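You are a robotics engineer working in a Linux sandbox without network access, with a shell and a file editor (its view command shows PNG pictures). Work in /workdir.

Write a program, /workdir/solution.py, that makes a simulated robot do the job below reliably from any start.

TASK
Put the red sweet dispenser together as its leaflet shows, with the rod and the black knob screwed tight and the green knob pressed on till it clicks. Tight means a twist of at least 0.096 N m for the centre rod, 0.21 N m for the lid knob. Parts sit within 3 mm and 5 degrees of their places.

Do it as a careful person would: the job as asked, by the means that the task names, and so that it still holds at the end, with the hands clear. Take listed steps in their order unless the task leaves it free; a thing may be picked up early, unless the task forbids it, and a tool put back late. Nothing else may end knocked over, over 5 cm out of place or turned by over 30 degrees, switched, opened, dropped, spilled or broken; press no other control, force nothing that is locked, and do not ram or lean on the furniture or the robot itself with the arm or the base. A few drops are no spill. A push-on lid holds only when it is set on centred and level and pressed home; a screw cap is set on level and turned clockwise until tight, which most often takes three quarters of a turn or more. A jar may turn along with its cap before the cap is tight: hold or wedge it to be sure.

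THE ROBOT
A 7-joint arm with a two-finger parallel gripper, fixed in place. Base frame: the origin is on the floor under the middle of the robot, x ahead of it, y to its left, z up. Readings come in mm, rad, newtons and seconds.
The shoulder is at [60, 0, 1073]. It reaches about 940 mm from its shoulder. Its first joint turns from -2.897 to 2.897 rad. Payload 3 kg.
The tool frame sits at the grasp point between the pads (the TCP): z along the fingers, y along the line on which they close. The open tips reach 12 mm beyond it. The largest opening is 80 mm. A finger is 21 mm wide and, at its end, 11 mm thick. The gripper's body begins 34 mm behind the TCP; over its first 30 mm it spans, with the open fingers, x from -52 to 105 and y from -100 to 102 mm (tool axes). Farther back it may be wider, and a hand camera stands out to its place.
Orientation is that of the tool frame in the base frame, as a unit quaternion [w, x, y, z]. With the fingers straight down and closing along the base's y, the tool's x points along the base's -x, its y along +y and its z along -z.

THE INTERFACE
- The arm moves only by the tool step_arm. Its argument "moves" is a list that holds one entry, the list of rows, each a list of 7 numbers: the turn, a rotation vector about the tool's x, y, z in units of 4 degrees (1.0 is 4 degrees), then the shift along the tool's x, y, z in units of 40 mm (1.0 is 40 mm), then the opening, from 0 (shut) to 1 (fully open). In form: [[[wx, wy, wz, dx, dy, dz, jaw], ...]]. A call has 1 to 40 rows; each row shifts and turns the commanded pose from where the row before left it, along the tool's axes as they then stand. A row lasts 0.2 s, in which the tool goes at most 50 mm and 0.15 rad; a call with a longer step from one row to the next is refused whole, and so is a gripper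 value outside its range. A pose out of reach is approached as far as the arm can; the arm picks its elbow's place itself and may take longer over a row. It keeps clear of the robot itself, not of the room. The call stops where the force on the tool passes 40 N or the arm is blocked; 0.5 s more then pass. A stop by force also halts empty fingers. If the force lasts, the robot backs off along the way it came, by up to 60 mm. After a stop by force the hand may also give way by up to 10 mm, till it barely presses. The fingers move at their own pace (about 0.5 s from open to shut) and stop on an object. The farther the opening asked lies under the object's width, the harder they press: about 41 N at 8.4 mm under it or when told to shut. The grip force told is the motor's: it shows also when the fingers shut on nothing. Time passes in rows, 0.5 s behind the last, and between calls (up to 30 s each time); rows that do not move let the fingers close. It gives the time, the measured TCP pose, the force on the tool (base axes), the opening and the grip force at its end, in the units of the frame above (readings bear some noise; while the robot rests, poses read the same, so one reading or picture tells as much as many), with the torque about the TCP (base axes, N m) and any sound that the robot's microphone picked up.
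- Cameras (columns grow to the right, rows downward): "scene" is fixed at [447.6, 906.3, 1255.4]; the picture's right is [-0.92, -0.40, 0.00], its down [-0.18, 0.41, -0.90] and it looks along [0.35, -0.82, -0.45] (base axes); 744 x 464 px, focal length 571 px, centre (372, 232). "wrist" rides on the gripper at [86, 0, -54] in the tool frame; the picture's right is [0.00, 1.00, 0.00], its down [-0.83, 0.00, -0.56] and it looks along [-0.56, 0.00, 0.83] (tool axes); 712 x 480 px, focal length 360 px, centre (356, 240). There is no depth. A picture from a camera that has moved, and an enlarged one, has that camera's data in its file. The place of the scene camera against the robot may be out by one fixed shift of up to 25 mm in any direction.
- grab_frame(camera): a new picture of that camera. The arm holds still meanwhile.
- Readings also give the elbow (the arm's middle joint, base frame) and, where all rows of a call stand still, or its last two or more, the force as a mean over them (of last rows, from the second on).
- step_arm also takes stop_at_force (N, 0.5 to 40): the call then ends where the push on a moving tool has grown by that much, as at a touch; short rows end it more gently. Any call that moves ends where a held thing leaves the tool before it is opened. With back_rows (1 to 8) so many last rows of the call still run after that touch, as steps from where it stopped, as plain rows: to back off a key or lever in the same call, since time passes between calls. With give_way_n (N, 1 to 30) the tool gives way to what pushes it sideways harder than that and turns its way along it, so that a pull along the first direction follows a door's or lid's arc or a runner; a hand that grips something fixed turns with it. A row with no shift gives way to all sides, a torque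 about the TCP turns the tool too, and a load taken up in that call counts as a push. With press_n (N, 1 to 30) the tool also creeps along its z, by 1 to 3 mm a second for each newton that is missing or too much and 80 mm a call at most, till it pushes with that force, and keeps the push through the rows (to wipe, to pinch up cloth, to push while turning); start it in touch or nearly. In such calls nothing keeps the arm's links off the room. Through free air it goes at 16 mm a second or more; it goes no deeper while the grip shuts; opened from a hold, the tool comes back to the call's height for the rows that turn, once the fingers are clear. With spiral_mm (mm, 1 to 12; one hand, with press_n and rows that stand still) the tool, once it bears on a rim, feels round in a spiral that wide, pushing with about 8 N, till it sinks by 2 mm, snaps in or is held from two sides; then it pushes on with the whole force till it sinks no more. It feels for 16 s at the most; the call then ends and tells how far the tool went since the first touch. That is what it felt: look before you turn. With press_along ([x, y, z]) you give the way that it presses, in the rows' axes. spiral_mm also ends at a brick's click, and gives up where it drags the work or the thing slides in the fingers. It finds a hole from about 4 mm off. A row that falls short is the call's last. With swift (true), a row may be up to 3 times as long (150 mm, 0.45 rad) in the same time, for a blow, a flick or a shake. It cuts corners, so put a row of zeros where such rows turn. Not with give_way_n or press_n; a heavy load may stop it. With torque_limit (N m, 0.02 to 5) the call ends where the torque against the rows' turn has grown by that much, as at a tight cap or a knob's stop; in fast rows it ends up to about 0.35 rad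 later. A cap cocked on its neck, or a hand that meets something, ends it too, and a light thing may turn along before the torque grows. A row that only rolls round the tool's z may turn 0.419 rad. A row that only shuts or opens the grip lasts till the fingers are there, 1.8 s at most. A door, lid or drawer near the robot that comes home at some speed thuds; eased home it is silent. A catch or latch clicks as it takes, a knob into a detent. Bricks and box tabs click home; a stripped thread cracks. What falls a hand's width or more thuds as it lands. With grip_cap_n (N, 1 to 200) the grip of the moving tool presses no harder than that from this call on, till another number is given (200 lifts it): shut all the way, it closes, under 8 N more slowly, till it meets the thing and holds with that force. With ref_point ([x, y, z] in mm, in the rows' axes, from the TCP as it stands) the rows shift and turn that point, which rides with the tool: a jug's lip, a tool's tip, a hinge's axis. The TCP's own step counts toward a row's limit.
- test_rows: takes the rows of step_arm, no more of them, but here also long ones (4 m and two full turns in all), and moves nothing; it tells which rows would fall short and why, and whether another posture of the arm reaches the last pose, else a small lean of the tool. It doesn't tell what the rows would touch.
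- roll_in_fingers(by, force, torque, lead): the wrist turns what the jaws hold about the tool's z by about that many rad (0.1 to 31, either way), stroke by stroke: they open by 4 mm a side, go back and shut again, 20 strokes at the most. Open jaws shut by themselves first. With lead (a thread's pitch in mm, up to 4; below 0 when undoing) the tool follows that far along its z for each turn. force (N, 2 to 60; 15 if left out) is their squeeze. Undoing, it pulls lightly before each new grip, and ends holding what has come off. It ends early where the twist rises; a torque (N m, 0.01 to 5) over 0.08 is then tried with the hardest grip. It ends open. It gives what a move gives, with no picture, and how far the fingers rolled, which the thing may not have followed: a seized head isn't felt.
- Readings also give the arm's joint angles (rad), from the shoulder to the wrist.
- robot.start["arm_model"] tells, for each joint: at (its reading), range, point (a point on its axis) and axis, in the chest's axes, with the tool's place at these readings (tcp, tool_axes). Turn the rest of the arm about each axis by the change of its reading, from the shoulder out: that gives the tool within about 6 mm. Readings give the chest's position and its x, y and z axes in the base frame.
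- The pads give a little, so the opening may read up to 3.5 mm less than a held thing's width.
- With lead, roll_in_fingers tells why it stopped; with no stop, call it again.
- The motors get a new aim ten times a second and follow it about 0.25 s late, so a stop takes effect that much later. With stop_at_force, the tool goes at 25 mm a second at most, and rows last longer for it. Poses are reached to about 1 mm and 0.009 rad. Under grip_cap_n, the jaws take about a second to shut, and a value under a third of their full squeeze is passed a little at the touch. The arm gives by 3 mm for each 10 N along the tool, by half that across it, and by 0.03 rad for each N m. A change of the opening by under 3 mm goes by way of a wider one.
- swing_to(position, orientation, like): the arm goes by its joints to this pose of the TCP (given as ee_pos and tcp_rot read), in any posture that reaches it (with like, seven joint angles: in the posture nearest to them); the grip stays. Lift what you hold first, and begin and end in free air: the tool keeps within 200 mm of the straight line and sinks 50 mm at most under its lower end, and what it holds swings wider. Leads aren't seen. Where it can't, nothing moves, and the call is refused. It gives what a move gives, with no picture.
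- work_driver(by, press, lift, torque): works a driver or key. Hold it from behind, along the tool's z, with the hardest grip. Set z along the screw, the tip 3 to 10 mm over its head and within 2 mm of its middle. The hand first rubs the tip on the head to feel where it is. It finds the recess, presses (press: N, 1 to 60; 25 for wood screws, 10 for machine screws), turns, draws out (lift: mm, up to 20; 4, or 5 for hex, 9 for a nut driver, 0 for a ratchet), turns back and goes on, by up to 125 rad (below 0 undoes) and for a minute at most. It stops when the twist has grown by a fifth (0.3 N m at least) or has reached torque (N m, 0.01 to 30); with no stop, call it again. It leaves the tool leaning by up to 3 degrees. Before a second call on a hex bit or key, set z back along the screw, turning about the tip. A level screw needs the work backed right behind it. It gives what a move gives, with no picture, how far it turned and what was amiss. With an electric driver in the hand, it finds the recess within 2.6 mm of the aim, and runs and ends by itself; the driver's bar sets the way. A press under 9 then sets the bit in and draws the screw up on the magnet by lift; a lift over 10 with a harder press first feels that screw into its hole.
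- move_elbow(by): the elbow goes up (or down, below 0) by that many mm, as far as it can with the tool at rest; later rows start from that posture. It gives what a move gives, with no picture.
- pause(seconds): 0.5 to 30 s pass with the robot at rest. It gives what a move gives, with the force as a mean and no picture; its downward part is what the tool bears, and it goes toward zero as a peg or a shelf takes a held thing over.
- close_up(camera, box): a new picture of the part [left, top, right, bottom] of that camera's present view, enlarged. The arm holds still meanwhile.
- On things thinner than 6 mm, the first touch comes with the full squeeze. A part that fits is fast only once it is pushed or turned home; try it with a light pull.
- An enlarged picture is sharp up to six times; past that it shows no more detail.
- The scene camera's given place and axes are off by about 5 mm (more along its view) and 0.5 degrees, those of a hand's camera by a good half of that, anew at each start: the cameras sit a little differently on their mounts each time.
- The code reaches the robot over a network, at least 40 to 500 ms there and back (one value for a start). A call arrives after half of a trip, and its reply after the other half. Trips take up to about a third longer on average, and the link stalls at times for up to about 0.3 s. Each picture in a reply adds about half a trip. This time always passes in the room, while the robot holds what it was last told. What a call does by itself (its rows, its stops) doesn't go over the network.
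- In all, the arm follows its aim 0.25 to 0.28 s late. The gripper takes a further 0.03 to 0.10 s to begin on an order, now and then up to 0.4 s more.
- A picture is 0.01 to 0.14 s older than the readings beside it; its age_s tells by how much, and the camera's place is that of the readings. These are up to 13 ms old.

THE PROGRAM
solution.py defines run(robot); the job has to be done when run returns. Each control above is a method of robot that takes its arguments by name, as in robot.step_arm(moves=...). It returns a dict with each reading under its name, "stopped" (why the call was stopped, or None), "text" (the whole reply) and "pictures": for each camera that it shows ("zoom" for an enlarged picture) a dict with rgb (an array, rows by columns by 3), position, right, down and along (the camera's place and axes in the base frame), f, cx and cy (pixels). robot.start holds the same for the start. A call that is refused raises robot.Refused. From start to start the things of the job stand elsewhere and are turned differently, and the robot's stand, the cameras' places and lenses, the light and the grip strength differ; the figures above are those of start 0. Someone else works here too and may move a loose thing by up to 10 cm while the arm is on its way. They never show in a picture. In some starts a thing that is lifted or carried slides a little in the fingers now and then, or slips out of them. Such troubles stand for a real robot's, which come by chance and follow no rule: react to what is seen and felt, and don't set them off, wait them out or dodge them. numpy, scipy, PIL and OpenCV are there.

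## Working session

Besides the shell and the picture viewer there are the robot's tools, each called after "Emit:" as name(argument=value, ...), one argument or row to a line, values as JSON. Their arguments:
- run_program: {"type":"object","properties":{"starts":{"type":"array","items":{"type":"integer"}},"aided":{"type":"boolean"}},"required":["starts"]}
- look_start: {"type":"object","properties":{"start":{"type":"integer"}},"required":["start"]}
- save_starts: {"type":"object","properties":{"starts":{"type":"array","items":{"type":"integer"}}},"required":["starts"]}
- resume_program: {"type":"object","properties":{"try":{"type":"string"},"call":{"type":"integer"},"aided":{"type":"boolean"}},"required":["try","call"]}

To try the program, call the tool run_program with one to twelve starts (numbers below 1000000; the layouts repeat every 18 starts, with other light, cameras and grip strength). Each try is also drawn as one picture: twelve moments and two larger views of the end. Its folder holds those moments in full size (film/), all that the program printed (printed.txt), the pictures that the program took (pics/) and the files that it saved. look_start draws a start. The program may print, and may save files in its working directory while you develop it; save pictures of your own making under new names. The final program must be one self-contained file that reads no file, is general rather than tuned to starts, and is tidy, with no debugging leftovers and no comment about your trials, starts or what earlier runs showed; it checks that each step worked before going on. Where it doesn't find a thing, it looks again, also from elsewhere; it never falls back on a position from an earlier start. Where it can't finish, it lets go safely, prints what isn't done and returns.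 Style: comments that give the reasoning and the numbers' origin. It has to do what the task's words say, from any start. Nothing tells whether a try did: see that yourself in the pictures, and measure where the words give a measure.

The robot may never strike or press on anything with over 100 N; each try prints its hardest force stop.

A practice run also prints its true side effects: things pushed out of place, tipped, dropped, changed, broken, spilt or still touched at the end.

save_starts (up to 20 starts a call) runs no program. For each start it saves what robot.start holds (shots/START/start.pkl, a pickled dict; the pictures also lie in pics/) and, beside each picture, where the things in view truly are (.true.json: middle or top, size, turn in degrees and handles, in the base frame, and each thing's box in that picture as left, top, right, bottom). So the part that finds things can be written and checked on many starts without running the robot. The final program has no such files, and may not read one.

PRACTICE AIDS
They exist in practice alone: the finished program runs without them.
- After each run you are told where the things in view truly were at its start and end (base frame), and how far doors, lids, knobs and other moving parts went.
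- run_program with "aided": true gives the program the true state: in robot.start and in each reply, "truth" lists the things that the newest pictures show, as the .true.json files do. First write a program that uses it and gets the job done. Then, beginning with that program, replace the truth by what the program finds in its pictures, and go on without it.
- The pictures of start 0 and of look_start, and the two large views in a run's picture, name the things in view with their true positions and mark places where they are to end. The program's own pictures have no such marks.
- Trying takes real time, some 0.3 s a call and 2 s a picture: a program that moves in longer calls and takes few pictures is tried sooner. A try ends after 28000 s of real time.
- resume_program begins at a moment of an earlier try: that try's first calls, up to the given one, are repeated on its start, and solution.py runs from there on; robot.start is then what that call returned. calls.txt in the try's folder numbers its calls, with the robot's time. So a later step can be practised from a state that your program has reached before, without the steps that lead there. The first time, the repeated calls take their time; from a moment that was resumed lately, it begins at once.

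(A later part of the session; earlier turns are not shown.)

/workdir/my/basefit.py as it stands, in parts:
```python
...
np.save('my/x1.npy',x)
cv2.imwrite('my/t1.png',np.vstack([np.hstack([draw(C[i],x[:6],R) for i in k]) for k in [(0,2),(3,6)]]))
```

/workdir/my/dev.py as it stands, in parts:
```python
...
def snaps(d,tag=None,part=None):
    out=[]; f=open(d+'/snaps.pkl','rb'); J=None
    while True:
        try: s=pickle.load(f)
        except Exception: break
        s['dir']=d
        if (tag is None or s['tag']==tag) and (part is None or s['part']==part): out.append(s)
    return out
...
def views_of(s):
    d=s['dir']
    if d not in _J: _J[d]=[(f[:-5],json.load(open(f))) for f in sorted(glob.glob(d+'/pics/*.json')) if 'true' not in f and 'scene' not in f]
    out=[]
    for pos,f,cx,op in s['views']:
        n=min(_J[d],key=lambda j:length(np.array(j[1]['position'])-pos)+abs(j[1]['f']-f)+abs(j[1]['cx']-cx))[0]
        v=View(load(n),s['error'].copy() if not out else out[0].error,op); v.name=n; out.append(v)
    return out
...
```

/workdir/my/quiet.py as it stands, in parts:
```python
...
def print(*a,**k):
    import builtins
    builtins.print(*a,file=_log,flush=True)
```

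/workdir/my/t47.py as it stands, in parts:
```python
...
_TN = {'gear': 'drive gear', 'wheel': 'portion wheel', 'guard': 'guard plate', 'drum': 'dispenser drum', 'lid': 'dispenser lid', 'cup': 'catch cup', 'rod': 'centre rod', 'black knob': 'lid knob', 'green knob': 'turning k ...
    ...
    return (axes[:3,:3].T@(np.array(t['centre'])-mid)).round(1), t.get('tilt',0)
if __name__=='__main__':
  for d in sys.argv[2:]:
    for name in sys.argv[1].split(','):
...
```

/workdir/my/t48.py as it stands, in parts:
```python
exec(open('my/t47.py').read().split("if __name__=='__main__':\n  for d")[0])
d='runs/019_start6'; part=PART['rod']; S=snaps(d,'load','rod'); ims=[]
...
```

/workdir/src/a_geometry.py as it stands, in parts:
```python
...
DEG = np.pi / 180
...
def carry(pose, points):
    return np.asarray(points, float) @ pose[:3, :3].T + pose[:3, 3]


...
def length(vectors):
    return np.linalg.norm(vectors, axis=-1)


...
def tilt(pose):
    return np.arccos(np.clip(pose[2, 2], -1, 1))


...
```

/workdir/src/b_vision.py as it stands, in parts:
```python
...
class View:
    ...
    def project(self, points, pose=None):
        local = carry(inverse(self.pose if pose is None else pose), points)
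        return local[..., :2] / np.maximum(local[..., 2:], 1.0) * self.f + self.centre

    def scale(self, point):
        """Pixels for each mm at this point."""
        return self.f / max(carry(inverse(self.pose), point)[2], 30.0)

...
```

Emit:
run_program(
  starts=[36,37,38,39,40,41,44,45,46,48,49,53],
  aided=true,
)

```text
start 36: the program ran to its end; ended at 496 s after 214 calls; force stops 0; side effects: none; picture: runs/025_start36/film.png
truly, at the start (base frame, mm): drive gear middle [660.0, -276.0, 750.0], turned -153.0 degrees; portion wheel middle [608.0, 404.0, 753.0], turned -157.0 degrees; guard plate middle [628.0, 247.0, 747.0], turned -129.0 degrees; dispenser drum middle [860.0, 402.0, 795.0], turned -66.0 degrees; dispenser lid middle [808.0, 253.0, 752.0], turned -90.0 degrees; catch cup middle [638.0, -147.0, 757.0], turned -160.0 degrees; centre rod middle [846.0, -200.0, 816.0], turned -83.0 degrees; lid knob middle [853.0, 14.0, 750.0], turned -159.0 degrees; turning knob middle [718.0, -184.0, 752.0], turned -17.0 degrees; dispenser base middle [694.0, 81.0, 795.0], turned -90.0 degrees
truly, at the end (base frame, mm): drive gear middle [660.0, -276.0, 750.0], turned -153.0 degrees; portion wheel middle [608.0, 404.0, 753.0], turned -157.0 degrees; guard plate middle [628.0, 247.0, 747.0], turned -129.0 degrees; dispenser drum middle [860.0, 402.0, 795.0], turned -66.0 degrees; dispenser lid middle [808.0, 253.0, 752.0], turned -90.0 degrees; catch cup middle [834.0, -160.0, 769.0], turned 125.0 degrees; centre rod middle [699.0, -75.0, 804.0], turned 1.0 degrees; lid knob middle [621.0, 4.0, 750.0], turned -105.0 degrees; turning knob middle [674.0, -222.0, 757.0], turned 157.0 degrees; dispenser base middle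 [694.0, 81.0, 795.0], turned -90.0 degrees
green knob upright; true tilt 90 128
black knob upright; true tilt 0 304
rod upright; true tilt 0 433
cup upright; true tilt 0 486

start 37: the program ran to its end; ended at 1330 s after 502 calls; force stops 0; side effects: di rod on the floor; picture: runs/025_start37/film.png
truly, at the start (base frame, mm): drive gear middle [592.0, -215.0, 750.0], turned 85.0 degrees; portion wheel middle [565.0, 394.0, 753.0], turned -167.0 degrees; guard plate middle [489.0, 240.0, 747.0], turned 118.0 degrees; dispenser drum middle [834.0, 360.0, 795.0], turned -113.0 degrees; dispenser lid middle [653.0, 223.0, 752.0], turned -124.0 degrees; catch cup middle [474.0, -155.0, 757.0], turned 50.0 degrees; centre rod middle [712.0, -238.0, 816.0], turned -77.0 degrees; lid knob middle [706.0, -330.0, 750.0], turned 166.0 degrees; turning knob middle [646.0, -322.0, 752.0], turned -113.0 degrees; dispenser base middle [594.0, 31.0, 795.0], turned -90.0 degrees; peg board middle [699.0, -182.0, 754.0], turned -77.0 degrees
truly, at the end (base frame, mm): drive gear middle [591.0, -216.0, 750.0], turned 85.0 degrees; portion wheel middle [558.0, 398.0, 753.0], turned -170.0 degrees; guard plate middle [489.0, 240.0, 747.0], turned 118.0 degrees; dispenser drum middle [834.0, 360.0, 795.0], turned -113.0 degrees; dispenser lid middle [653.0, 223.0, 752.0], turned -124.0 degrees; catch cup middle [520.0, -47.0, 757.0], turned 5.0 degrees; centre rod middle [145.0, -1349.0, 10.0], turned 155.0 degrees; lid knob middle [719.0, 362.0, 750.0], turned 55.0 degrees; turning knob middle [561.0, 307.0, 757.0], turned -121.0 degrees; dispenser base middle [594.0, 31.0, 795.0], turned -90.0 degrees
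green knob upright; true tilt 90 145
black knob upright; true tilt 0 219
cup upright; true tilt 0 377
rod FAILED rod: it isn't where it was 1323

start 38: the program ran to its end; ended at 1155 s after 413 calls; force stops 0; side effects: none; picture: runs/025_start38/film.png
truly, at the start (base frame, mm): drive gear middle [484.0, 304.0, 750.0], turned -84.0 degrees; portion wheel middle [133.0, 743.0, 753.0], turned -146.0 degrees; guard plate middle [174.0, 586.0, 747.0], turned -124.0 degrees; dispenser drum middle [243.0, 834.0, 795.0], turned 122.0 degrees; dispenser lid middle [312.0, 690.0, 752.0], turned -37.0 degrees; catch cup middle [589.0, 243.0, 757.0], turned -117.0 degrees; centre rod middle [660.0, 298.0, 816.0], turned -46.0 degrees; lid knob middle [665.0, 399.0, 750.0], turned 4.0 degrees; turning knob middle [562.0, 489.0, 752.0], turned -146.0 degrees; dispenser base middle [363.0, 477.0, 795.0], turned -45.0 degrees; dispenser leaflet middle [563.0, 708.0, 873.0], turned -44.0 degrees; peg board middle [620.0, 339.0, 754.0], turned -46.0 degrees
truly, at the end (base frame, mm): drive gear middle [484.0, 304.0, 750.0], turned -84.0 degrees; portion wheel middle [123.0, 752.0, 753.0], turned -145.0 degrees; guard plate middle [174.0, 586.0, 747.0], turned -124.0 degrees; dispenser drum middle [243.0, 834.0, 795.0], turned 122.0 degrees; dispenser lid middle [312.0, 690.0, 752.0], turned -37.0 degrees; catch cup middle [878.0, 431.0, 766.0], turned 20.0 degrees; centre rod middle [529.0, 488.0, 749.0], turned -150.0 degrees; turning knob middle [408.0, 378.0, 752.0], turned 99.0 degrees; dispenser base middle [363.0, 477.0, 795.0], turned -45.0 degrees
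black knob upright; true tilt 0 337
green knob upright; true tilt 180 391
rod FAILED rod: stood 912
cup FAILED cup: no grip suits it 1128

start 39: the program ran to its end; ended at 526 s after 204 calls; force stops 0; side effects: none; picture: runs/025_start39/film.png
truly, at the start (base frame, mm): drive gear middle [314.0, -445.0, 750.0], turned 68.0 degrees; portion wheel middle [625.0, -34.0, 753.0], turned 7.0 degrees; guard plate middle [540.0, -131.0, 747.0], turned 138.0 degrees; dispenser drum middle [834.0, -241.0, 795.0], turned -126.0 degrees; dispenser lid middle [641.0, -220.0, 752.0], turned -46.0 degrees; catch cup middle [217.0, -507.0, 757.0], turned 70.0 degrees; centre rod middle [396.0, -644.0, 816.0], turned -134.0 degrees; lid knob middle [304.0, -576.0, 750.0], turned -160.0 degrees; turning knob middle [325.0, -704.0, 752.0], turned -88.0 degrees; dispenser base middle [477.0, -363.0, 795.0], turned -135.0 degrees
truly, at the end (base frame, mm): drive gear middle [314.0, -445.0, 750.0], turned 68.0 degrees; portion wheel middle [625.0, -34.0, 753.0], turned 7.0 degrees; guard plate middle [540.0, -131.0, 747.0], turned 138.0 degrees; dispenser drum middle [834.0, -241.0, 795.0], turned -126.0 degrees; dispenser lid middle [641.0, -220.0, 752.0], turned -46.0 degrees; catch cup middle [196.0, -602.0, 757.0], turned 39.0 degrees; centre rod middle [384.0, -701.0, 749.0], turned -122.0 degrees; lid knob middle [188.0, -451.0, 750.0], turned -141.0 degrees; turning knob middle [809.0, -311.0, 752.0], turned 26.0 degrees; dispenser base middle [477.0, -363.0, 795.0], turned -135.0 degrees
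green knob upright; true tilt 180 133
rod FAILED rod: no grip suits it 342
cup upright; true tilt 0 401
black knob upright; true tilt 0 522

start 40: the program ran to its end; ended at 1264 s after 445 calls; force stops 0; side effects: none; picture: runs/025_start40/film.png
truly, at the start (base frame, mm): drive gear middle [626.0, 84.0, 750.0], turned 20.0 degrees; portion wheel middle [280.0, 399.0, 753.0], turned 20.0 degrees; guard plate middle [387.0, 285.0, 747.0], turned -132.0 degrees; dispenser drum middle [374.0, 528.0, 795.0], turned -85.0 degrees; dispenser lid middle [477.0, 399.0, 752.0], turned 137.0 degrees; catch cup middle [705.0, -64.0, 757.0], turned -91.0 degrees; centre rod middle [781.0, 114.0, 816.0], turned -48.0 degrees; lid knob middle [537.0, 47.0, 750.0], turned 122.0 degrees; turning knob middle [867.0, 31.0, 752.0], turned -17.0 degrees; dispenser base middle [504.0, 194.0, 795.0], turned -45.0 degrees
truly, at the end (base frame, mm): drive gear middle [626.0, 84.0, 750.0], turned 20.0 degrees; portion wheel middle [280.0, 399.0, 753.0], turned 20.0 degrees; guard plate middle [387.0, 285.0, 747.0], turned -132.0 degrees; dispenser drum middle [428.0, 568.0, 795.0], turned -85.0 degrees; dispenser lid middle [477.0, 399.0, 752.0], turned 137.0 degrees; catch cup middle [670.0, -34.0, 757.0], turned -12.0 degrees; centre rod middle [855.0, 153.0, 753.0], turned 90.0 degrees; lid knob middle [336.0, 204.0, 755.0], turned 91.0 degrees; turning knob middle [566.0, 637.0, 757.0], turned 67.0 degrees; dispenser base middle [504.0, 194.0, 795.0], turned -45.0 degrees; dispenser leaflet middle [715.0, 411.0, 873.0], turned -45.0 degrees
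green knob FAILED green knob: no grip suits it 291
cup upright; true tilt 0 663
black knob upright; true tilt 90 805
rod skipped

start 41: the program ran to its end; ended at 1257 s after 417 calls; force stops 0; side effects: di rod on the floor; picture: runs/025_start41/film.png
truly, at the start (base frame, mm): drive gear middle [427.0, 327.0, 750.0], turned 57.0 degrees; portion wheel middle [34.0, 653.0, 753.0], turned 54.0 degrees; guard plate middle [142.0, 560.0, 747.0], turned -54.0 degrees; dispenser drum middle [139.0, 800.0, 795.0], turned 167.0 degrees; dispenser lid middle [256.0, 687.0, 752.0], turned -55.0 degrees; catch cup middle [545.0, 300.0, 757.0], turned -21.0 degrees; centre rod middle [585.0, 407.0, 816.0], turned -53.0 degrees; lid knob middle [515.0, 375.0, 750.0], turned -68.0 degrees; turning knob middle [544.0, 199.0, 752.0], turned -123.0 degrees; dispenser base middle [327.0, 513.0, 795.0], turned -45.0 degrees; peg board middle [551.0, 454.0, 754.0], turned -53.0 degrees; dispenser leaflet middle [564.0, 694.0, 873.0], turned -43.0 degrees
truly, at the end (base frame, mm): drive gear middle [426.0, 326.0, 750.0], turned 58.0 degrees; portion wheel middle [34.0, 653.0, 753.0], turned 54.0 degrees; guard plate middle [142.0, 560.0, 747.0], turned -54.0 degrees; dispenser drum middle [139.0, 800.0, 795.0], turned 167.0 degrees; dispenser lid middle [256.0, 687.0, 752.0], turned -55.0 degrees; catch cup middle [330.0, 377.0, 757.0], turned 129.0 degrees; lid knob middle [441.0, 380.0, 755.0], turned -137.0 degrees; turning knob middle [565.0, 253.0, 752.0], turned 83.0 degrees; dispenser base middle [327.0, 513.0, 795.0], turned -45.0 degrees
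cup upright; true tilt 0 158
rod FAILED rod: it isn't where it was 1032
black knob skipped
green knob upright; true tilt 180 1252

start 44: the program ran to its end; ended at 978 s after 367 calls; force stops 0; side effects: di cup was dropped, not set down; di rod was dropped, not set down; picture: runs/025_start44/film.png
truly, at the start (base frame, mm): drive gear middle [429.0, 242.0, 750.0], turned 55.0 degrees; portion wheel middle [113.0, 646.0, 753.0], turned 58.0 degrees; guard plate middle [198.0, 495.0, 747.0], turned 170.0 degrees; dispenser drum middle [260.0, 767.0, 795.0], turned -161.0 degrees; dispenser lid middle [306.0, 604.0, 752.0], turned -45.0 degrees; catch cup middle [489.0, 159.0, 757.0], turned -64.0 degrees; centre rod middle [593.0, 253.0, 816.0], turned -45.0 degrees; lid knob middle [619.0, 361.0, 750.0], turned 10.0 degrees; turning knob middle [701.0, 336.0, 752.0], turned 45.0 degrees
truly, at the end (base frame, mm): drive gear middle [429.0, 242.0, 750.0], turned 55.0 degrees; portion wheel middle [113.0, 646.0, 753.0], turned 58.0 degrees; guard plate middle [198.0, 495.0, 747.0], turned 170.0 degrees; dispenser drum middle [260.0, 767.0, 795.0], turned -161.0 degrees; dispenser lid middle [306.0, 604.0, 752.0], turned -45.0 degrees; catch cup middle [633.0, 175.0, 757.0], turned 172.0 degrees; centre rod middle [529.0, 180.0, 804.0], turned 20.0 degrees; lid knob middle [858.0, 305.0, 749.0], turned -44.0 degrees; turning knob middle [788.0, 458.0, 757.0], turned -169.0 degrees; dispenser base middle [363.0, 407.0, 795.0], turned -45.0 degrees; peg board middle [544.0, 289.0, 754.0], turned -51.0 degrees
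cup FAILED cup: there is no place to put it down 240
green knob FAILED green knob: no grip suits it 448
rod upright; true tilt 0 588
black knob FAILED black knob: no grip suits it 943

start 45: the program ran to its end; ended at 2037 s after 684 calls; force stops 0; side effects: di cup on the floor; picture: runs/025_start45/film.png
truly, at the start (base frame, mm): drive gear middle [535.0, -133.0, 750.0], turned 11.0 degrees; portion wheel middle [463.0, 399.0, 753.0], turned -38.0 degrees; guard plate middle [452.0, 246.0, 747.0], turned -82.0 degrees; dispenser drum middle [762.0, 428.0, 795.0], turned 81.0 degrees; dispenser lid middle [656.0, 283.0, 752.0], turned -93.0 degrees; catch cup middle [433.0, -96.0, 757.0], turned -123.0 degrees; centre rod middle [633.0, -213.0, 816.0], turned -90.0 degrees; lid knob middle [552.0, -231.0, 750.0], turned 24.0 degrees; turning knob middle [706.0, -166.0, 752.0], turned 64.0 degrees; dispenser base middle [544.0, 81.0, 795.0], turned -90.0 degrees
truly, at the end (base frame, mm): drive gear middle [535.0, -133.0, 750.0], turned 11.0 degrees; portion wheel middle [463.0, 399.0, 753.0], turned -38.0 degrees; guard plate middle [452.0, 246.0, 747.0], turned -82.0 degrees; dispenser drum middle [763.0, 429.0, 795.0], turned 81.0 degrees; dispenser lid middle [656.0, 283.0, 752.0], turned -93.0 degrees; centre rod middle [470.0, 5.0, 804.0], turned -158.0 degrees; lid knob middle [704.0, 391.0, 750.0], turned -65.0 degrees; turning knob middle [579.0, -313.0, 757.0], turned -129.0 degrees; dispenser base middle [544.0, 81.0, 795.0], turned -90.0 degrees; peg board middle [633.0, -155.0, 754.0], turned -90.0 degrees
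cup FAILED cup: it isn't to be seen 1652
black knob upright; true tilt 180 1721
rod upright; true tilt 0 1817
green knob FAILED green knob: no grip suits it 2010

start 46: the program ran to its end; ended at 1423 s after 523 calls; force stops 0; side effects: di nut on the floor; di turner on the floor; picture: runs/025_start46/film.png
truly, at the start (base frame, mm): drive gear middle [491.0, 299.0, 750.0], turned -52.0 degrees; portion wheel middle [233.0, 724.0, 753.0], turned 160.0 degrees; guard plate middle [252.0, 540.0, 747.0], turned 40.0 degrees; dispenser drum middle [345.0, 835.0, 795.0], turned -37.0 degrees; dispenser lid middle [357.0, 644.0, 752.0], turned -45.0 degrees; catch cup middle [538.0, 194.0, 757.0], turned 55.0 degrees; centre rod middle [666.0, 304.0, 816.0], turned -54.0 degrees; lid knob middle [626.0, 169.0, 750.0], turned -139.0 degrees; turning knob middle [479.0, 148.0, 752.0], turned 113.0 degrees; dispenser base middle [398.0, 442.0, 795.0], turned -45.0 degrees; peg board middle [633.0, 351.0, 754.0], turned -54.0 degrees
truly, at the end (base frame, mm): drive gear middle [491.0, 299.0, 750.0], turned -52.0 degrees; portion wheel middle [233.0, 724.0, 753.0], turned 160.0 degrees; guard plate middle [252.0, 540.0, 747.0], turned 40.0 degrees; dispenser drum middle [345.0, 835.0, 795.0], turned -37.0 degrees; dispenser lid middle [357.0, 644.0, 752.0], turned -45.0 degrees; catch cup middle [615.0, 231.0, 757.0], turned 53.0 degrees; centre rod middle [123.0, 614.0, 804.0], turned 128.0 degrees; dispenser base middle [398.0, 442.0, 795.0], turned -45.0 degrees
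black knob upright; true tilt 85 119
cup upright; true tilt 0 163
green knob FAILED green knob: it isn't to be seen 1289
rod upright; true tilt 0 1418

start 48: the program ran to its end; ended at 2031 s after 679 calls; force stops 0; side effects: di rod on the floor; picture: runs/025_start48/film.png
truly, at the start (base frame, mm): drive gear middle [488.0, 376.0, 750.0], turned 55.0 degrees; portion wheel middle [46.0, 669.0, 753.0], turned 125.0 degrees; guard plate middle [160.0, 568.0, 747.0], turned -163.0 degrees; dispenser drum middle [187.0, 822.0, 795.0], turned -56.0 degrees; dispenser lid middle [282.0, 719.0, 752.0], turned -44.0 degrees; catch cup middle [543.0, 282.0, 757.0], turned 149.0 degrees; centre rod middle [635.0, 384.0, 816.0], turned -41.0 degrees; lid knob middle [470.0, 202.0, 750.0], turned -96.0 degrees; turning knob middle [240.0, 377.0, 752.0], turned -117.0 degrees
truly, at the end (base frame, mm): drive gear middle [488.0, 376.0, 750.0], turned 55.0 degrees; portion wheel middle [46.0, 669.0, 753.0], turned 125.0 degrees; guard plate middle [160.0, 568.0, 747.0], turned -163.0 degrees; dispenser drum middle [184.0, 828.0, 795.0], turned -56.0 degrees; dispenser lid middle [283.0, 719.0, 752.0], turned -44.0 degrees; catch cup middle [348.0, 336.0, 757.0], turned -120.0 degrees; lid knob middle [569.0, 279.0, 750.0], turned -159.0 degrees; turning knob middle [172.0, 683.0, 752.0], turned -126.0 degrees; dispenser base middle [327.0, 513.0, 795.0], turned -45.0 degrees
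cup upright; true tilt 0 138
green knob upright; true tilt 0 423
black knob upright; true tilt 180 479
rod FAILED rod: it isn't to be seen 2021

start 49: the program ran to its end; ended at 2117 s after 673 calls; force stops 0; side effects: none; picture: runs/025_start49/film.png
truly, at the start (base frame, mm): drive gear middle [461.0, 367.0, 750.0], turned -135.0 degrees; portion wheel middle [104.0, 682.0, 753.0], turned -121.0 degrees; guard plate middle [215.0, 623.0, 747.0], turned -40.0 degrees; dispenser drum middle [233.0, 853.0, 795.0], turned 144.0 degrees; dispenser lid middle [300.0, 708.0, 752.0], turned -41.0 degrees; catch cup middle [530.0, 160.0, 757.0], turned 15.0 degrees; centre rod middle [654.0, 309.0, 816.0], turned -55.0 degrees; lid knob middle [635.0, 417.0, 750.0], turned -180.0 degrees; turning knob middle [307.0, 386.0, 752.0], turned -142.0 degrees; dispenser base middle [398.0, 513.0, 795.0], turned -45.0 degrees
truly, at the end (base frame, mm): drive gear middle [461.0, 367.0, 750.0], turned -135.0 degrees; portion wheel middle [104.0, 682.0, 753.0], turned -121.0 degrees; guard plate middle [215.0, 623.0, 747.0], turned -40.0 degrees; dispenser drum middle [233.0, 853.0, 795.0], turned 144.0 degrees; dispenser lid middle [300.0, 708.0, 752.0], turned -41.0 degrees; catch cup middle [564.0, 244.0, 757.0], turned -41.0 degrees; centre rod middle [564.0, 525.0, 804.0], turned -178.0 degrees; lid knob middle [474.0, 621.0, 755.0], turned 42.0 degrees; turning knob middle [932.0, 548.0, 752.0], turned -84.0 degrees; dispenser base middle [398.0, 513.0, 795.0], turned -45.0 degrees
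black knob FAILED black knob: no grip suits it 278
green knob FAILED green knob: it isn't to be seen 1480
cup upright; true tilt 0 1660
rod upright; true tilt 0 2109

start 53: the program ran to its end; ended at 2652 s after 940 calls; force stops 0; side effects: di nut on the floor; picture: runs/025_start53/film.png
truly, at the start (base frame, mm): drive gear middle [213.0, -408.0, 750.0], turned 102.0 degrees; portion wheel middle [713.0, 46.0, 753.0], turned 48.0 degrees; guard plate middle [624.0, -28.0, 747.0], turned -63.0 degrees; dispenser drum middle [807.0, -95.0, 795.0], turned 63.0 degrees; dispenser lid middle [715.0, -216.0, 752.0], turned -135.0 degrees; catch cup middle [417.0, -512.0, 757.0], turned 67.0 degrees; centre rod middle [283.0, -514.0, 816.0], turned -125.0 degrees; lid knob middle [396.0, -181.0, 750.0], turned -26.0 degrees; turning knob middle [344.0, -582.0, 752.0], turned 56.0 degrees; dispenser base middle [513.0, -257.0, 795.0], turned -135.0 degrees; peg board middle [317.0, -466.0, 754.0], turned -125.0 degrees
truly, at the end (base frame, mm): drive gear middle [213.0, -408.0, 750.0], turned 102.0 degrees; portion wheel middle [724.0, 32.0, 753.0], turned 23.0 degrees; guard plate middle [624.0, -28.0, 747.0], turned -63.0 degrees; dispenser drum middle [807.0, -95.0, 795.0], turned 63.0 degrees; dispenser lid middle [715.0, -216.0, 752.0], turned -135.0 degrees; centre rod middle [364.0, -303.0, 804.0], turned -123.0 degrees; lid knob middle [510.0, 72.0, 10.0], turned -155.0 degrees; turning knob middle [486.0, -624.0, 752.0], turned -113.0 degrees; dispenser base middle [513.0, -257.0, 795.0], turned -135.0 degrees; peg board middle [317.0, -466.0, 754.0], turned -125.0 degrees
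rod upright; true tilt 0 244
green knob upright; true tilt 180 444
black knob upright; true tilt 0 697
cup FAILED cup: it isn't where it was 2643
```

```bash
cd /workdir; cat > my/brief.sh <<'EOF'
# usage: brief.sh dir from-pattern [n]
sed -n "/$2/,\$p" $1/log.txt | grep -vE "^  free|likeliest (board|gear|wheel|guard|lid|drum)" | cut -c1-${4:-170} | head -${3:-40}
EOF
for i in 37 41; do echo == $i; sh my/brief.sh runs/025_start$i "DROPPED rod" 28; done; echo == 38;  sh my/brief.sh runs/025_start38 "DROPPED rod" 60
```

```text
== 37
DROPPED rod -38 [-193.36 -419.56  218.63] 424.1
  likeliest rod [(0.29, [-121.0, -317.0, 0.0], 0), (0.27, [-48.0, -413.0, 0.0], 0), (0.27, [-46.0, -326.0, 0.0], 0)]
inspect rod 0.13 0.1 [-122.17 -316.75    0.  ] 0 true[ -365.9 -1087.7  -794.1] tilt 90
  likeliest rod [(0.48, [-143.0, -424.0, 0.0], 0), (0.42, [-157.0, -425.0, 0.0], 0), (0.39, [-74.0, -267.0, 0.0], 0)]
inspect rod 0.0 0.31 [-145.08 -406.43  130.38] 166 true[-351.5 -985.5 -798.8] tilt 90
  likeliest green knob [(0.72, [-72.0, 251.0, 0.0], 0), (0.71, [-72.0, 252.0, 0.0], 0)]
  likeliest black knob [(0.92, [86.0, 306.0, 0.0], 0), (0.92, [86.0, 306.0, 0.0], 0), (0.38, [-66.0, 368.0, 0.0], 0)]
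  likeliest cup [(0.81, [-113.0, -102.0, 0.0], 0), (0.59, [-60.0, 339.0, 0.0], 0), (0.5, [16.0, 167.0, 0.0], 0)]
  likeliest rod [(0.41, [75.0, -275.0, 12.0], 0), (0.38, [173.0, -235.0, 0.0], 0), (0.36, [74.0, -168.0, 12.0], 0)]
  likeliest rod [(0.57, [74.0, -288.0, 12.0], 0), (0.49, [41.0, -213.0, 12.0], 0), (0.44, [-9.0, -275.0, 0.0], 0)]
inspect rod 0.32 0.28 [  74.67 -288.6    12.  ] 0 true[ -562.7 -1116.1  -806.1] tilt 90
  likeliest rod [(0.65, [-21.0, -148.0, 0.0], 0), (0.51, [-59.0, -256.0, 0.0], 0), (0.48, [77.0, -193.0, 12.0], 0)]
inspect rod 0.12 0.14 [ -18.81 -147.23    0.  ] 0 true[ -469.  -1257.4  -794.1] tilt 90
  likeliest green knob [(0.77, [-72.0, 252.0, 0.0], 0), (0.77, [-72.0, 252.0, 0.0], 0)]
  likeliest black knob [(0.92, [86.0, 306.0, 0.0], 0), (0.92, [86.0, 306.0, 0.0], 0), (0.38, [-66.0, 369.0, 0.0], 0)]
  likeliest cup [(0.84, [-113.0, -103.0, 0.0], 0), (0.74, [-108.0, -104.0, 0.0], 0), (0.51, [-32.0, -275.0, 0.0], 0)]
  likeliest rod [(0.36, [24.0, -89.0, 0.0], 0), (0.3, [155.0, 31.0, 0.0], 0), (0.27, [69.0, -263.0, 12.0], 0)]
  likeliest rod [(0.66, [-53.0, -242.0, 0.0], 0), (0.53, [57.0, -204.0, 12.0], 0), (0.45, [31.0, -164.0, 12.0], 0)]
inspect rod 0.3 0.63 [ -72.89 -218.92  123.86] 150 true[ -430.3 -1157.2  -799.2] tilt 90
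grip rod best_parking 3.13 [-19.25 537.51 837.46 137.49 -59.64  16.81]
last look 0.31 [2.73 7.13 0.  ] true[ -435.5 -1163.   -799.1] tilt 90
SETBACK rod it isn't where it was 80.1 [ -59.85 -228.36  146.27] 635.8
  likeliest rod [(0.5, [-60.0, -280.0, 0.0], 0), (0.41, [-126.0, -113.0, 0.0], 0), (0.3, [-48.0, -270.0, 0.0], 0)]
inspect rod 0.19 0.42 [ -66.13 -280.64  124.19] 164 true[ -439.2 -1123.9  -793.2] tilt 90
  likeliest rod [(0.41, [73.0, -208.0, 12.0], 0), (0.38, [36.0, -167.0, 12.0], 0), (0.38, [48.0, -269.0, 12.0], 0)]
inspect rod 0.22 0.3 [  76.59 -204.62   12.  ] 0 true[ -564.5 -1200.1  -806.1] tilt 90
  likeliest green knob [(0.75, [-72.0, 251.0, 0.0], 0), (0.75, [-72.0, 250.0, 0.0], 0)]
  likeliest black knob [(0.93, [86.0, 306.0, 0.0], 0), (0.93, [86.0, 306.0, 0.0], 0), (0.6, [-84.0, 310.0, 0.0], 0)]
== 41
DROPPED rod -28 [-194.15 -416.13  198.95] 197.5
  likeliest rod [(0.32, [-162.0, -272.0, 0.0], 0), (0.32, [-18.0, -416.0, 0.0], 0), (0.31, [-159.0, -290.0, 0.0], 0)]
inspect rod 0.11 0.25 [-175.77 -283.4   126.94] 150 true[-101.3 -242.1 -802.8] tilt 90
  likeliest rod [(0.5, [-118.0, -235.0, 0.0], 0), (0.5, [-118.0, -235.0, 0.0], 0), (0.5, [-118.0, -235.0, 0.0], 0)]
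inspect rod 0.0 0.27 [-117.99 -235.22    0.  ] 0 true[-111.9 -285.7 -795. ] tilt 90
  likeliest green knob [(0.92, [-108.0, -399.0, 0.0], 0), (0.91, [-108.0, -399.0, 0.0], 0), (0.61, [-109.0, -394.0, 0.0], 0)]
  likeliest black knob [(0.9, [-3.0, -254.0, 0.0], 0), (0.61, [-116.0, 270.0, 0.0], 0), (0.54, [-155.0, 249.0, 0.0], 0)]
  likeliest cup [(0.82, [-133.0, -121.0, 0.0], 0), (0.55, [-138.0, 256.0, 0.0], 0), (0.54, [-127.0, 273.0, 0.0], 0)]
  likeliest rod [(0.42, [177.0, 396.0, 9.0], 90), (0.4, [333.0, -419.0, 0.0], 0), (0.4, [66.0, 295.0, 0.0], 0)]
  likeliest rod [(0.31, [-7.0, 358.0, 0.0], 0), (0.25, [8.0, 370.0, 0.0], 0), (0.22, [27.0, 266.0, 0.0], 0)]
inspect rod 0.06 0.29 [ -7.58 364.26 122.49] 165 true[ 225.2 -773.6 -792.2] tilt 90
  likeliest rod [(0.66, [-119.0, 306.0, 0.0], 0), (0.58, [-126.0, 325.0, 0.0], 0), (0.34, [69.0, 203.0, 0.0], 0)]
inspect rod 0.23 0.34 [-139.4   358.92   88.61] 120 true[ 278.  -658.8 -788.1] tilt 90
  likeliest green knob [(0.92, [-108.0, -399.0, 0.0], 0), (0.92, [-108.0, -399.0, 0.0], 0), (0.65, [-102.0, -385.0, 0.0], 0)]
  likeliest black knob [(0.92, [-3.0, -254.0, 0.0], 0), (0.59, [-156.0, 250.0, 0.0], 0), (0.51, [-125.0, 142.0, 0.0], 0)]
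  likeliest cup [(0.82, [-133.0, -121.0, 0.0], 0), (0.61, [-126.0, 139.0, 0.0], 0), (0.54, [-97.0, -210.0, 0.0], 0)]
  likeliest rod [(0.48, [31.0, -66.0, 0.0], 0), (0.41, [14.0, -437.0, 9.0], 90), (0.37, [164.0, -14.0, 0.0], 0)]
  likeliest rod [(0.58, [24.0, -62.0, 0.0], 0), (0.58, [24.0, -62.0, 0.0], 0), (0.45, [155.0, -101.0, 12.0], 0)]
inspect rod 0.38 0.35 [ 23.61 -62.36   0.  ] 0 true[ -90.2 -508.1 -795. ] tilt 90
  likeliest rod [(0.46, [-8.0, -118.0, 0.0], 0), (0.41, [27.0, -105.0, 0.0], 0), (0.37, [109.0, -103.0, 12.0], 0)]
inspect rod 0.27 0.0 [ -10.53 -109.82    0.  ] 0 true[ -99.5 -450.4 -795. ] tilt 90
  likeliest green knob [(0.96, [-107.0, -399.0, 0.0], 0), (0.96, [-107.0, -399.0, 0.0], 0), (0.68, [-104.0, -388.0, 0.0], 0)]
  likeliest black knob [(0.91, [-3.0, -254.0, 0.0], 0), (0.58, [-155.0, 251.0, 0.0], 0), (0.48, [-123.0, 136.0, 0.0], 0)]
  likeliest cup [(0.82, [-133.0, -121.0, 0.0], 0), (0.53, [-83.0, -221.0, 0.0], 0), (0.52, [-145.0, 267.0, 0.0], 0)]
  likeliest rod [(0.41, [-69.0, -215.0, 0.0], 0), (0.38, [-81.0, -198.0, 0.0], 0), (0.34, [13.0, -441.0, 9.0], 90)]
  likeliest rod [(0.61, [-128.0, -137.0, 9.0], 90), (0.6, [-107.0, -110.0, 9.0], 90), (0.55, [-141.0, -134.0, 9.0], 90)]
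inspect rod 0.13 0.22 [-128.34 -149.02    9.  ] 90 true[  -4.3 -389.5 -740.3] tilt 90
  likeliest rod [(0.41, [-119.0, -101.0, 9.0], 90), (0.4, [-121.0, -88.0, 9.0], 90), (0.4, [-144.0, -101.0, 0.0], 0)]
== 38
DROPPED rod -46 [  86.91 -132.36  209.83] 443.1
  likeliest rod [(0.83, [67.0, -193.0, 9.0], 90), (0.46, [144.0, -78.0, 0.0], 0), (0.46, [117.0, -143.0, 0.0], 0)]
inspect rod 0.0 0.64 [  66.37 -193.02    9.  ] 90 true[ 3.4 -1.5  0.1] tilt 90
grip rod best_parking inf False
cramped rod 5.0 [ 180.15 -130.75    0.      3.01    0.      5.35] [ 42.04 600.37 757.42 -11.22  40.75  -0.19]
last look 0.71 [0.   5.45 0.  ] true[-0.3  3.2  0.1] tilt 90
gripped 17.2 34.0 [ 0.56 -0.23  0.19] [-0.07  0.   -0.46 -0.03  0.13 -0.13]
  in hand [0.65 0.85 0.85] [-0.8 -0.1  1.2  0.7  0.  -0.8] true[-0.3 -0.6 -2.3] tilt 90 SLID
  in hand [0.87 0.87 0.81 0.87 0.87 0.89] [ 0. -0.  0.  0. -0. -0.] true[-0.5  0.  -2.7] tilt 90 
  in hand [0.85 0.84 0.79 0.84 0.84 0.89] [ 0. -0.  0.  0. -0. -0.] true[ 0.2  1.2 -1.8] tilt 90 
  set down [  71.95 -194.85    8.08  -58.27   75.85   59.6 ] [-0.1 -0.3  0.8]
SETBACK rod stood 79.6 [  86.17 -137.7    68.33] 518.1
  likeliest rod [(0.6, [66.0, -297.0, 12.0], 0), (0.53, [84.0, -159.0, 0.0], 0), (0.53, [182.0, -166.0, 0.0], 0)]
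inspect rod 0.72 0.71 [  73.2  -195.11    9.  ] 90 true[ 0.9 -0.5  0.1] tilt 90
grip rod best_parking inf False
cramped rod 5.3 [ 180.04 -135.      0.      1.09    0.      0.  ] [  45.28  676.38  757.41 -104.64   45.     -0.05]
last look 0.79 [ 0.   -0.03 -0.  ] true[ 0.8 -0.1  0.1] tilt 90
gripped 16.8 34.6 [ 0.03 -0.09 -0.02] [-0.03  0.27 -0.86 -0.03 -0.    0.1 ]
  in hand [0.8  0.82 0.82] [ 0. -0. -0.  0.  0.  0.] true[-0.3  0.2 -0.5] tilt 90 
  in hand [0.88 0.89 0.89 0.89 0.89 0.91] [ 0. -0. -0.  0.  0.  0.] true[-0.2  0.3 -1.1] tilt 90 
  in hand [0.88 0.89 0.89 0.89 0.89 0.9 ] [ 0. -0. -0.  0.  0.  0.] true[-0.3  0.4 -0.3] tilt 90 
  set down [  70.38 -194.31    8.75  -58.22   75.67   58.04] [ 0.5  0.2 -0.8]
SETBACK rod stood 79.7 [  83.37 -144.18   67.77] 583.3
  likeliest rod [(0.61, [67.0, -292.0, 12.0], 0), (0.55, [82.0, -152.0, 0.0], 0), (0.5, [33.0, -226.0, 12.0], 0)]
inspect rod 0.74 0.7 [  68.74 -192.84    9.  ] 90 true[ 1.1 -0.2  0.1] tilt 90
grip rod best_parking inf False
cramped rod 5.3 [-180.02 -135.      0.      0.92    0.      0.  ] [  45.47  672.43  757.41 -105.32   45.      0.04]
last look 0.76 [ 0.   -0.25 -0.  ] true[ 0.7 -0.   0.1] tilt 90
gripped 16.9 34.2 [0.16 0.07 0.32] [ 0.27 -0.2  -0.43 -0.08  0.09  0.08]
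  in hand [0.77 0.8  0.8 ] [-0. -0. -0.  0.  0.  0.] true[-1.1  0.3 -0.9] tilt 90 
  in hand [0.87 0.88 0.9  0.9  0.9  0.91] [-0. -0. -0.  0.  0.  0.] true[-0.8  0.3 -0.7] tilt 90 
  in hand [0.88 0.89 0.88 0.89 0.89 0.91] [-0. -0. -0.  0.  0.  0.] true[-0.8  0.6 -1.1] tilt 90 
  set down [  70.61 -193.41    9.21  -58.05   75.76   58.05] [ 0.1 -0.5 -0.3]
SETBACK rod stood 79.7 [  83.33 -143.02   67.66] 643.8
  likeliest rod [(0.61, [66.0, -293.0, 12.0], 0), (0.51, [81.0, -150.0, 0.0], 0), (0.5, [34.0, -226.0, 12.0], 0)]
inspect rod 0.72 0.7 [  66.81 -192.14    9.  ] 90 true[ 2.  -0.4  0.1] tilt 90
grip rod best_parking inf False
cramped rod 5.3 [ 179.9  -135.      0.      1.15    0.      0.  ] [  45.53  670.51  757.41 -105.32   45.      0.14]
last look 0.78 [ 0.   -0.24  0.  ] true[ 1.7 -0.2  0.1] tilt 90
gripped 16.9 33.7 [ 0.21 -0.14  0.04] [ 0.19 -0.41 -0.02  0.01 -0.07  0.07]
  in hand [0.81 0.81 0.82] [-0.  0.  0.  0.  0.  0.] true[-0.8  0.5 -0.9] tilt 90 
  in hand [0.89 0.89 0.89 0.89 0.89 0.9 ] [-0.  0.  0.  0.  0.  0.] true[-0.5  0.4 -0.6] tilt 90 
  in hand [0.89 0.89 0.89 0.89 0.89 0.9 ] [-0.  0.  0.  0.  0.  0.] true[-0.5  0.9 -1. ] tilt 90 
  set down [  70.25 -193.11    8.7   -58.02   75.9    57.98] [ 0.2 -0.2 -0.4]
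SETBACK rod stood 79.5 [  83.68 -142.94   65.52] 712.1
  likeliest rod [(0.6, [67.0, -297.0, 12.0], 0), (0.53, [82.0, -152.0, 0.0], 0), (0.5, [33.0, -226.0, 12.0], 0)]
inspect rod 0.73 0.7 [  69.59 -193.33    9.  ] 90 true[ 1.8 -0.7  0.1] tilt 90
grip rod best_parking inf False
cramped rod 5.3 [ 180.01 -134.78    0.      0.88    0.      0.25] [  45.44  673.69  757.42 -105.71   44.78   -0.02]
last look 0.77 [ 0.   -0.13 -0.  ] true[ 1.5 -0.4  0.1] tilt 90
gripped 16.6 34.3 [-0.12 -0.18 -0.19] [ 0.09 -0.03 -0.31 -0.1  -0.   -0.07]
  in hand [0.8  0.85 0.85] [-0.  0. -0.  0.  0.  0.] true[-0.6  1.2 -1.2] tilt 90 
  in hand [0.88 0.88 0.89 0.89 0.89 0.89] [-0.  0. -0.  0.  0.  0.] true[-0.6  0.6 -1.1] tilt 90 
  in hand [0.88 0.89 0.89 0.89 0.89 0.9 ] [-0.  0. -0.  0.  0.  0.] true[-0.8  0.7 -1.4] tilt 90 
  set down [  70.24 -193.77    8.61  -57.87   75.85   57.87] [-0.6 -0.8 -1.4]
SETBACK rod stood 79.8 [  84.01 -142.82   66.45] 777.5
  likeliest rod [(0.62, [66.0, -297.0, 12.0], 0), (0.54, [62.0, -26.0, 0.0], 0), (0.51, [81.0, -158.0, 0.0], 0)]
inspect rod 0.76 0.72 [  70.01 -193.78    9.  ] 90 true[ 1.3 -0.6  0.1] tilt 90
grip rod best_parking inf False
cramped rod 5.3 [-179.89 -132.59    0.      0.77    0.      0.  ] [  45.43  674.13  757.43 -105.72   42.59   -0.15]
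```

```bash
cd /workdir && export OMP_NUM_THREADS=1 OPENBLAS_NUM_THREADS=1 && cat > my/t50.py <<'EOF'
exec(open('my/t47.py').read().split("if __name__=='__main__':\n  for d")[0])
def crop(v,c,r=34,size=230):
    q=v.project(np.array(c,float)); h=int(r*v.scale(np.array(c,float)))
    im=(255*(v.image[:,:,::-1].clip(0,255)/255)**.7).astype(np.uint8); im=cv2.copyMakeBorder(im,400,400,400,400,cv2.BORDER_CONSTANT)
    x,y=(q+400).astype(int).clip(h,[1512-h,1280-h]); return cv2.resize(im[y-h:y+h,x-h:x+h],(size,size),interpolation=cv2.INTER_CUBIC)
if __name__=='__main__':
  tiles=[]
  for d in sorted(glob.glob('runs/025_*')):
    for name in ('black knob','green knob'):
        seen=set()
        for s in snaps(d,'inspect',name):
            t=s['truth'].get(_TN[name])
            if not t or t.get('tilt',0)<30 or t['centre'][2]<700 or length(carry(s['pose'],PART[name].shape.middle)-t['centre'])>40: continue
            key=round(t['tilt']/30)
            if key in seen: continue
            seen.add(key)
            for v in views_of(s):
                im=crop(v,t['centre']); cv2.putText(im,'%s t%d e%d'%(d[-2:],t['tilt'],tilt(s['pose'])/DEG),(3,16),0,.55,(0,255,255),1); tiles.append(im)
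  while len(tiles)%8: tiles.append(tiles[0]*0)
  cv2.imwrite('my/t1.png',np.vstack([np.hstack(tiles[i:i+8]) for i in range(0,len(tiles),8)])); print(len(tiles)); print(t)
EOF
python3 my/t50.py
```

```text
40
{'name': 'turning knob', 'centre': [486.0, -624.0, 752.0], 'size': [34.0, 34.0, 24.0], 'yaw': -113.0, 'tilt': 180, 'foot_top_z': [740.0, 764.0]}
```

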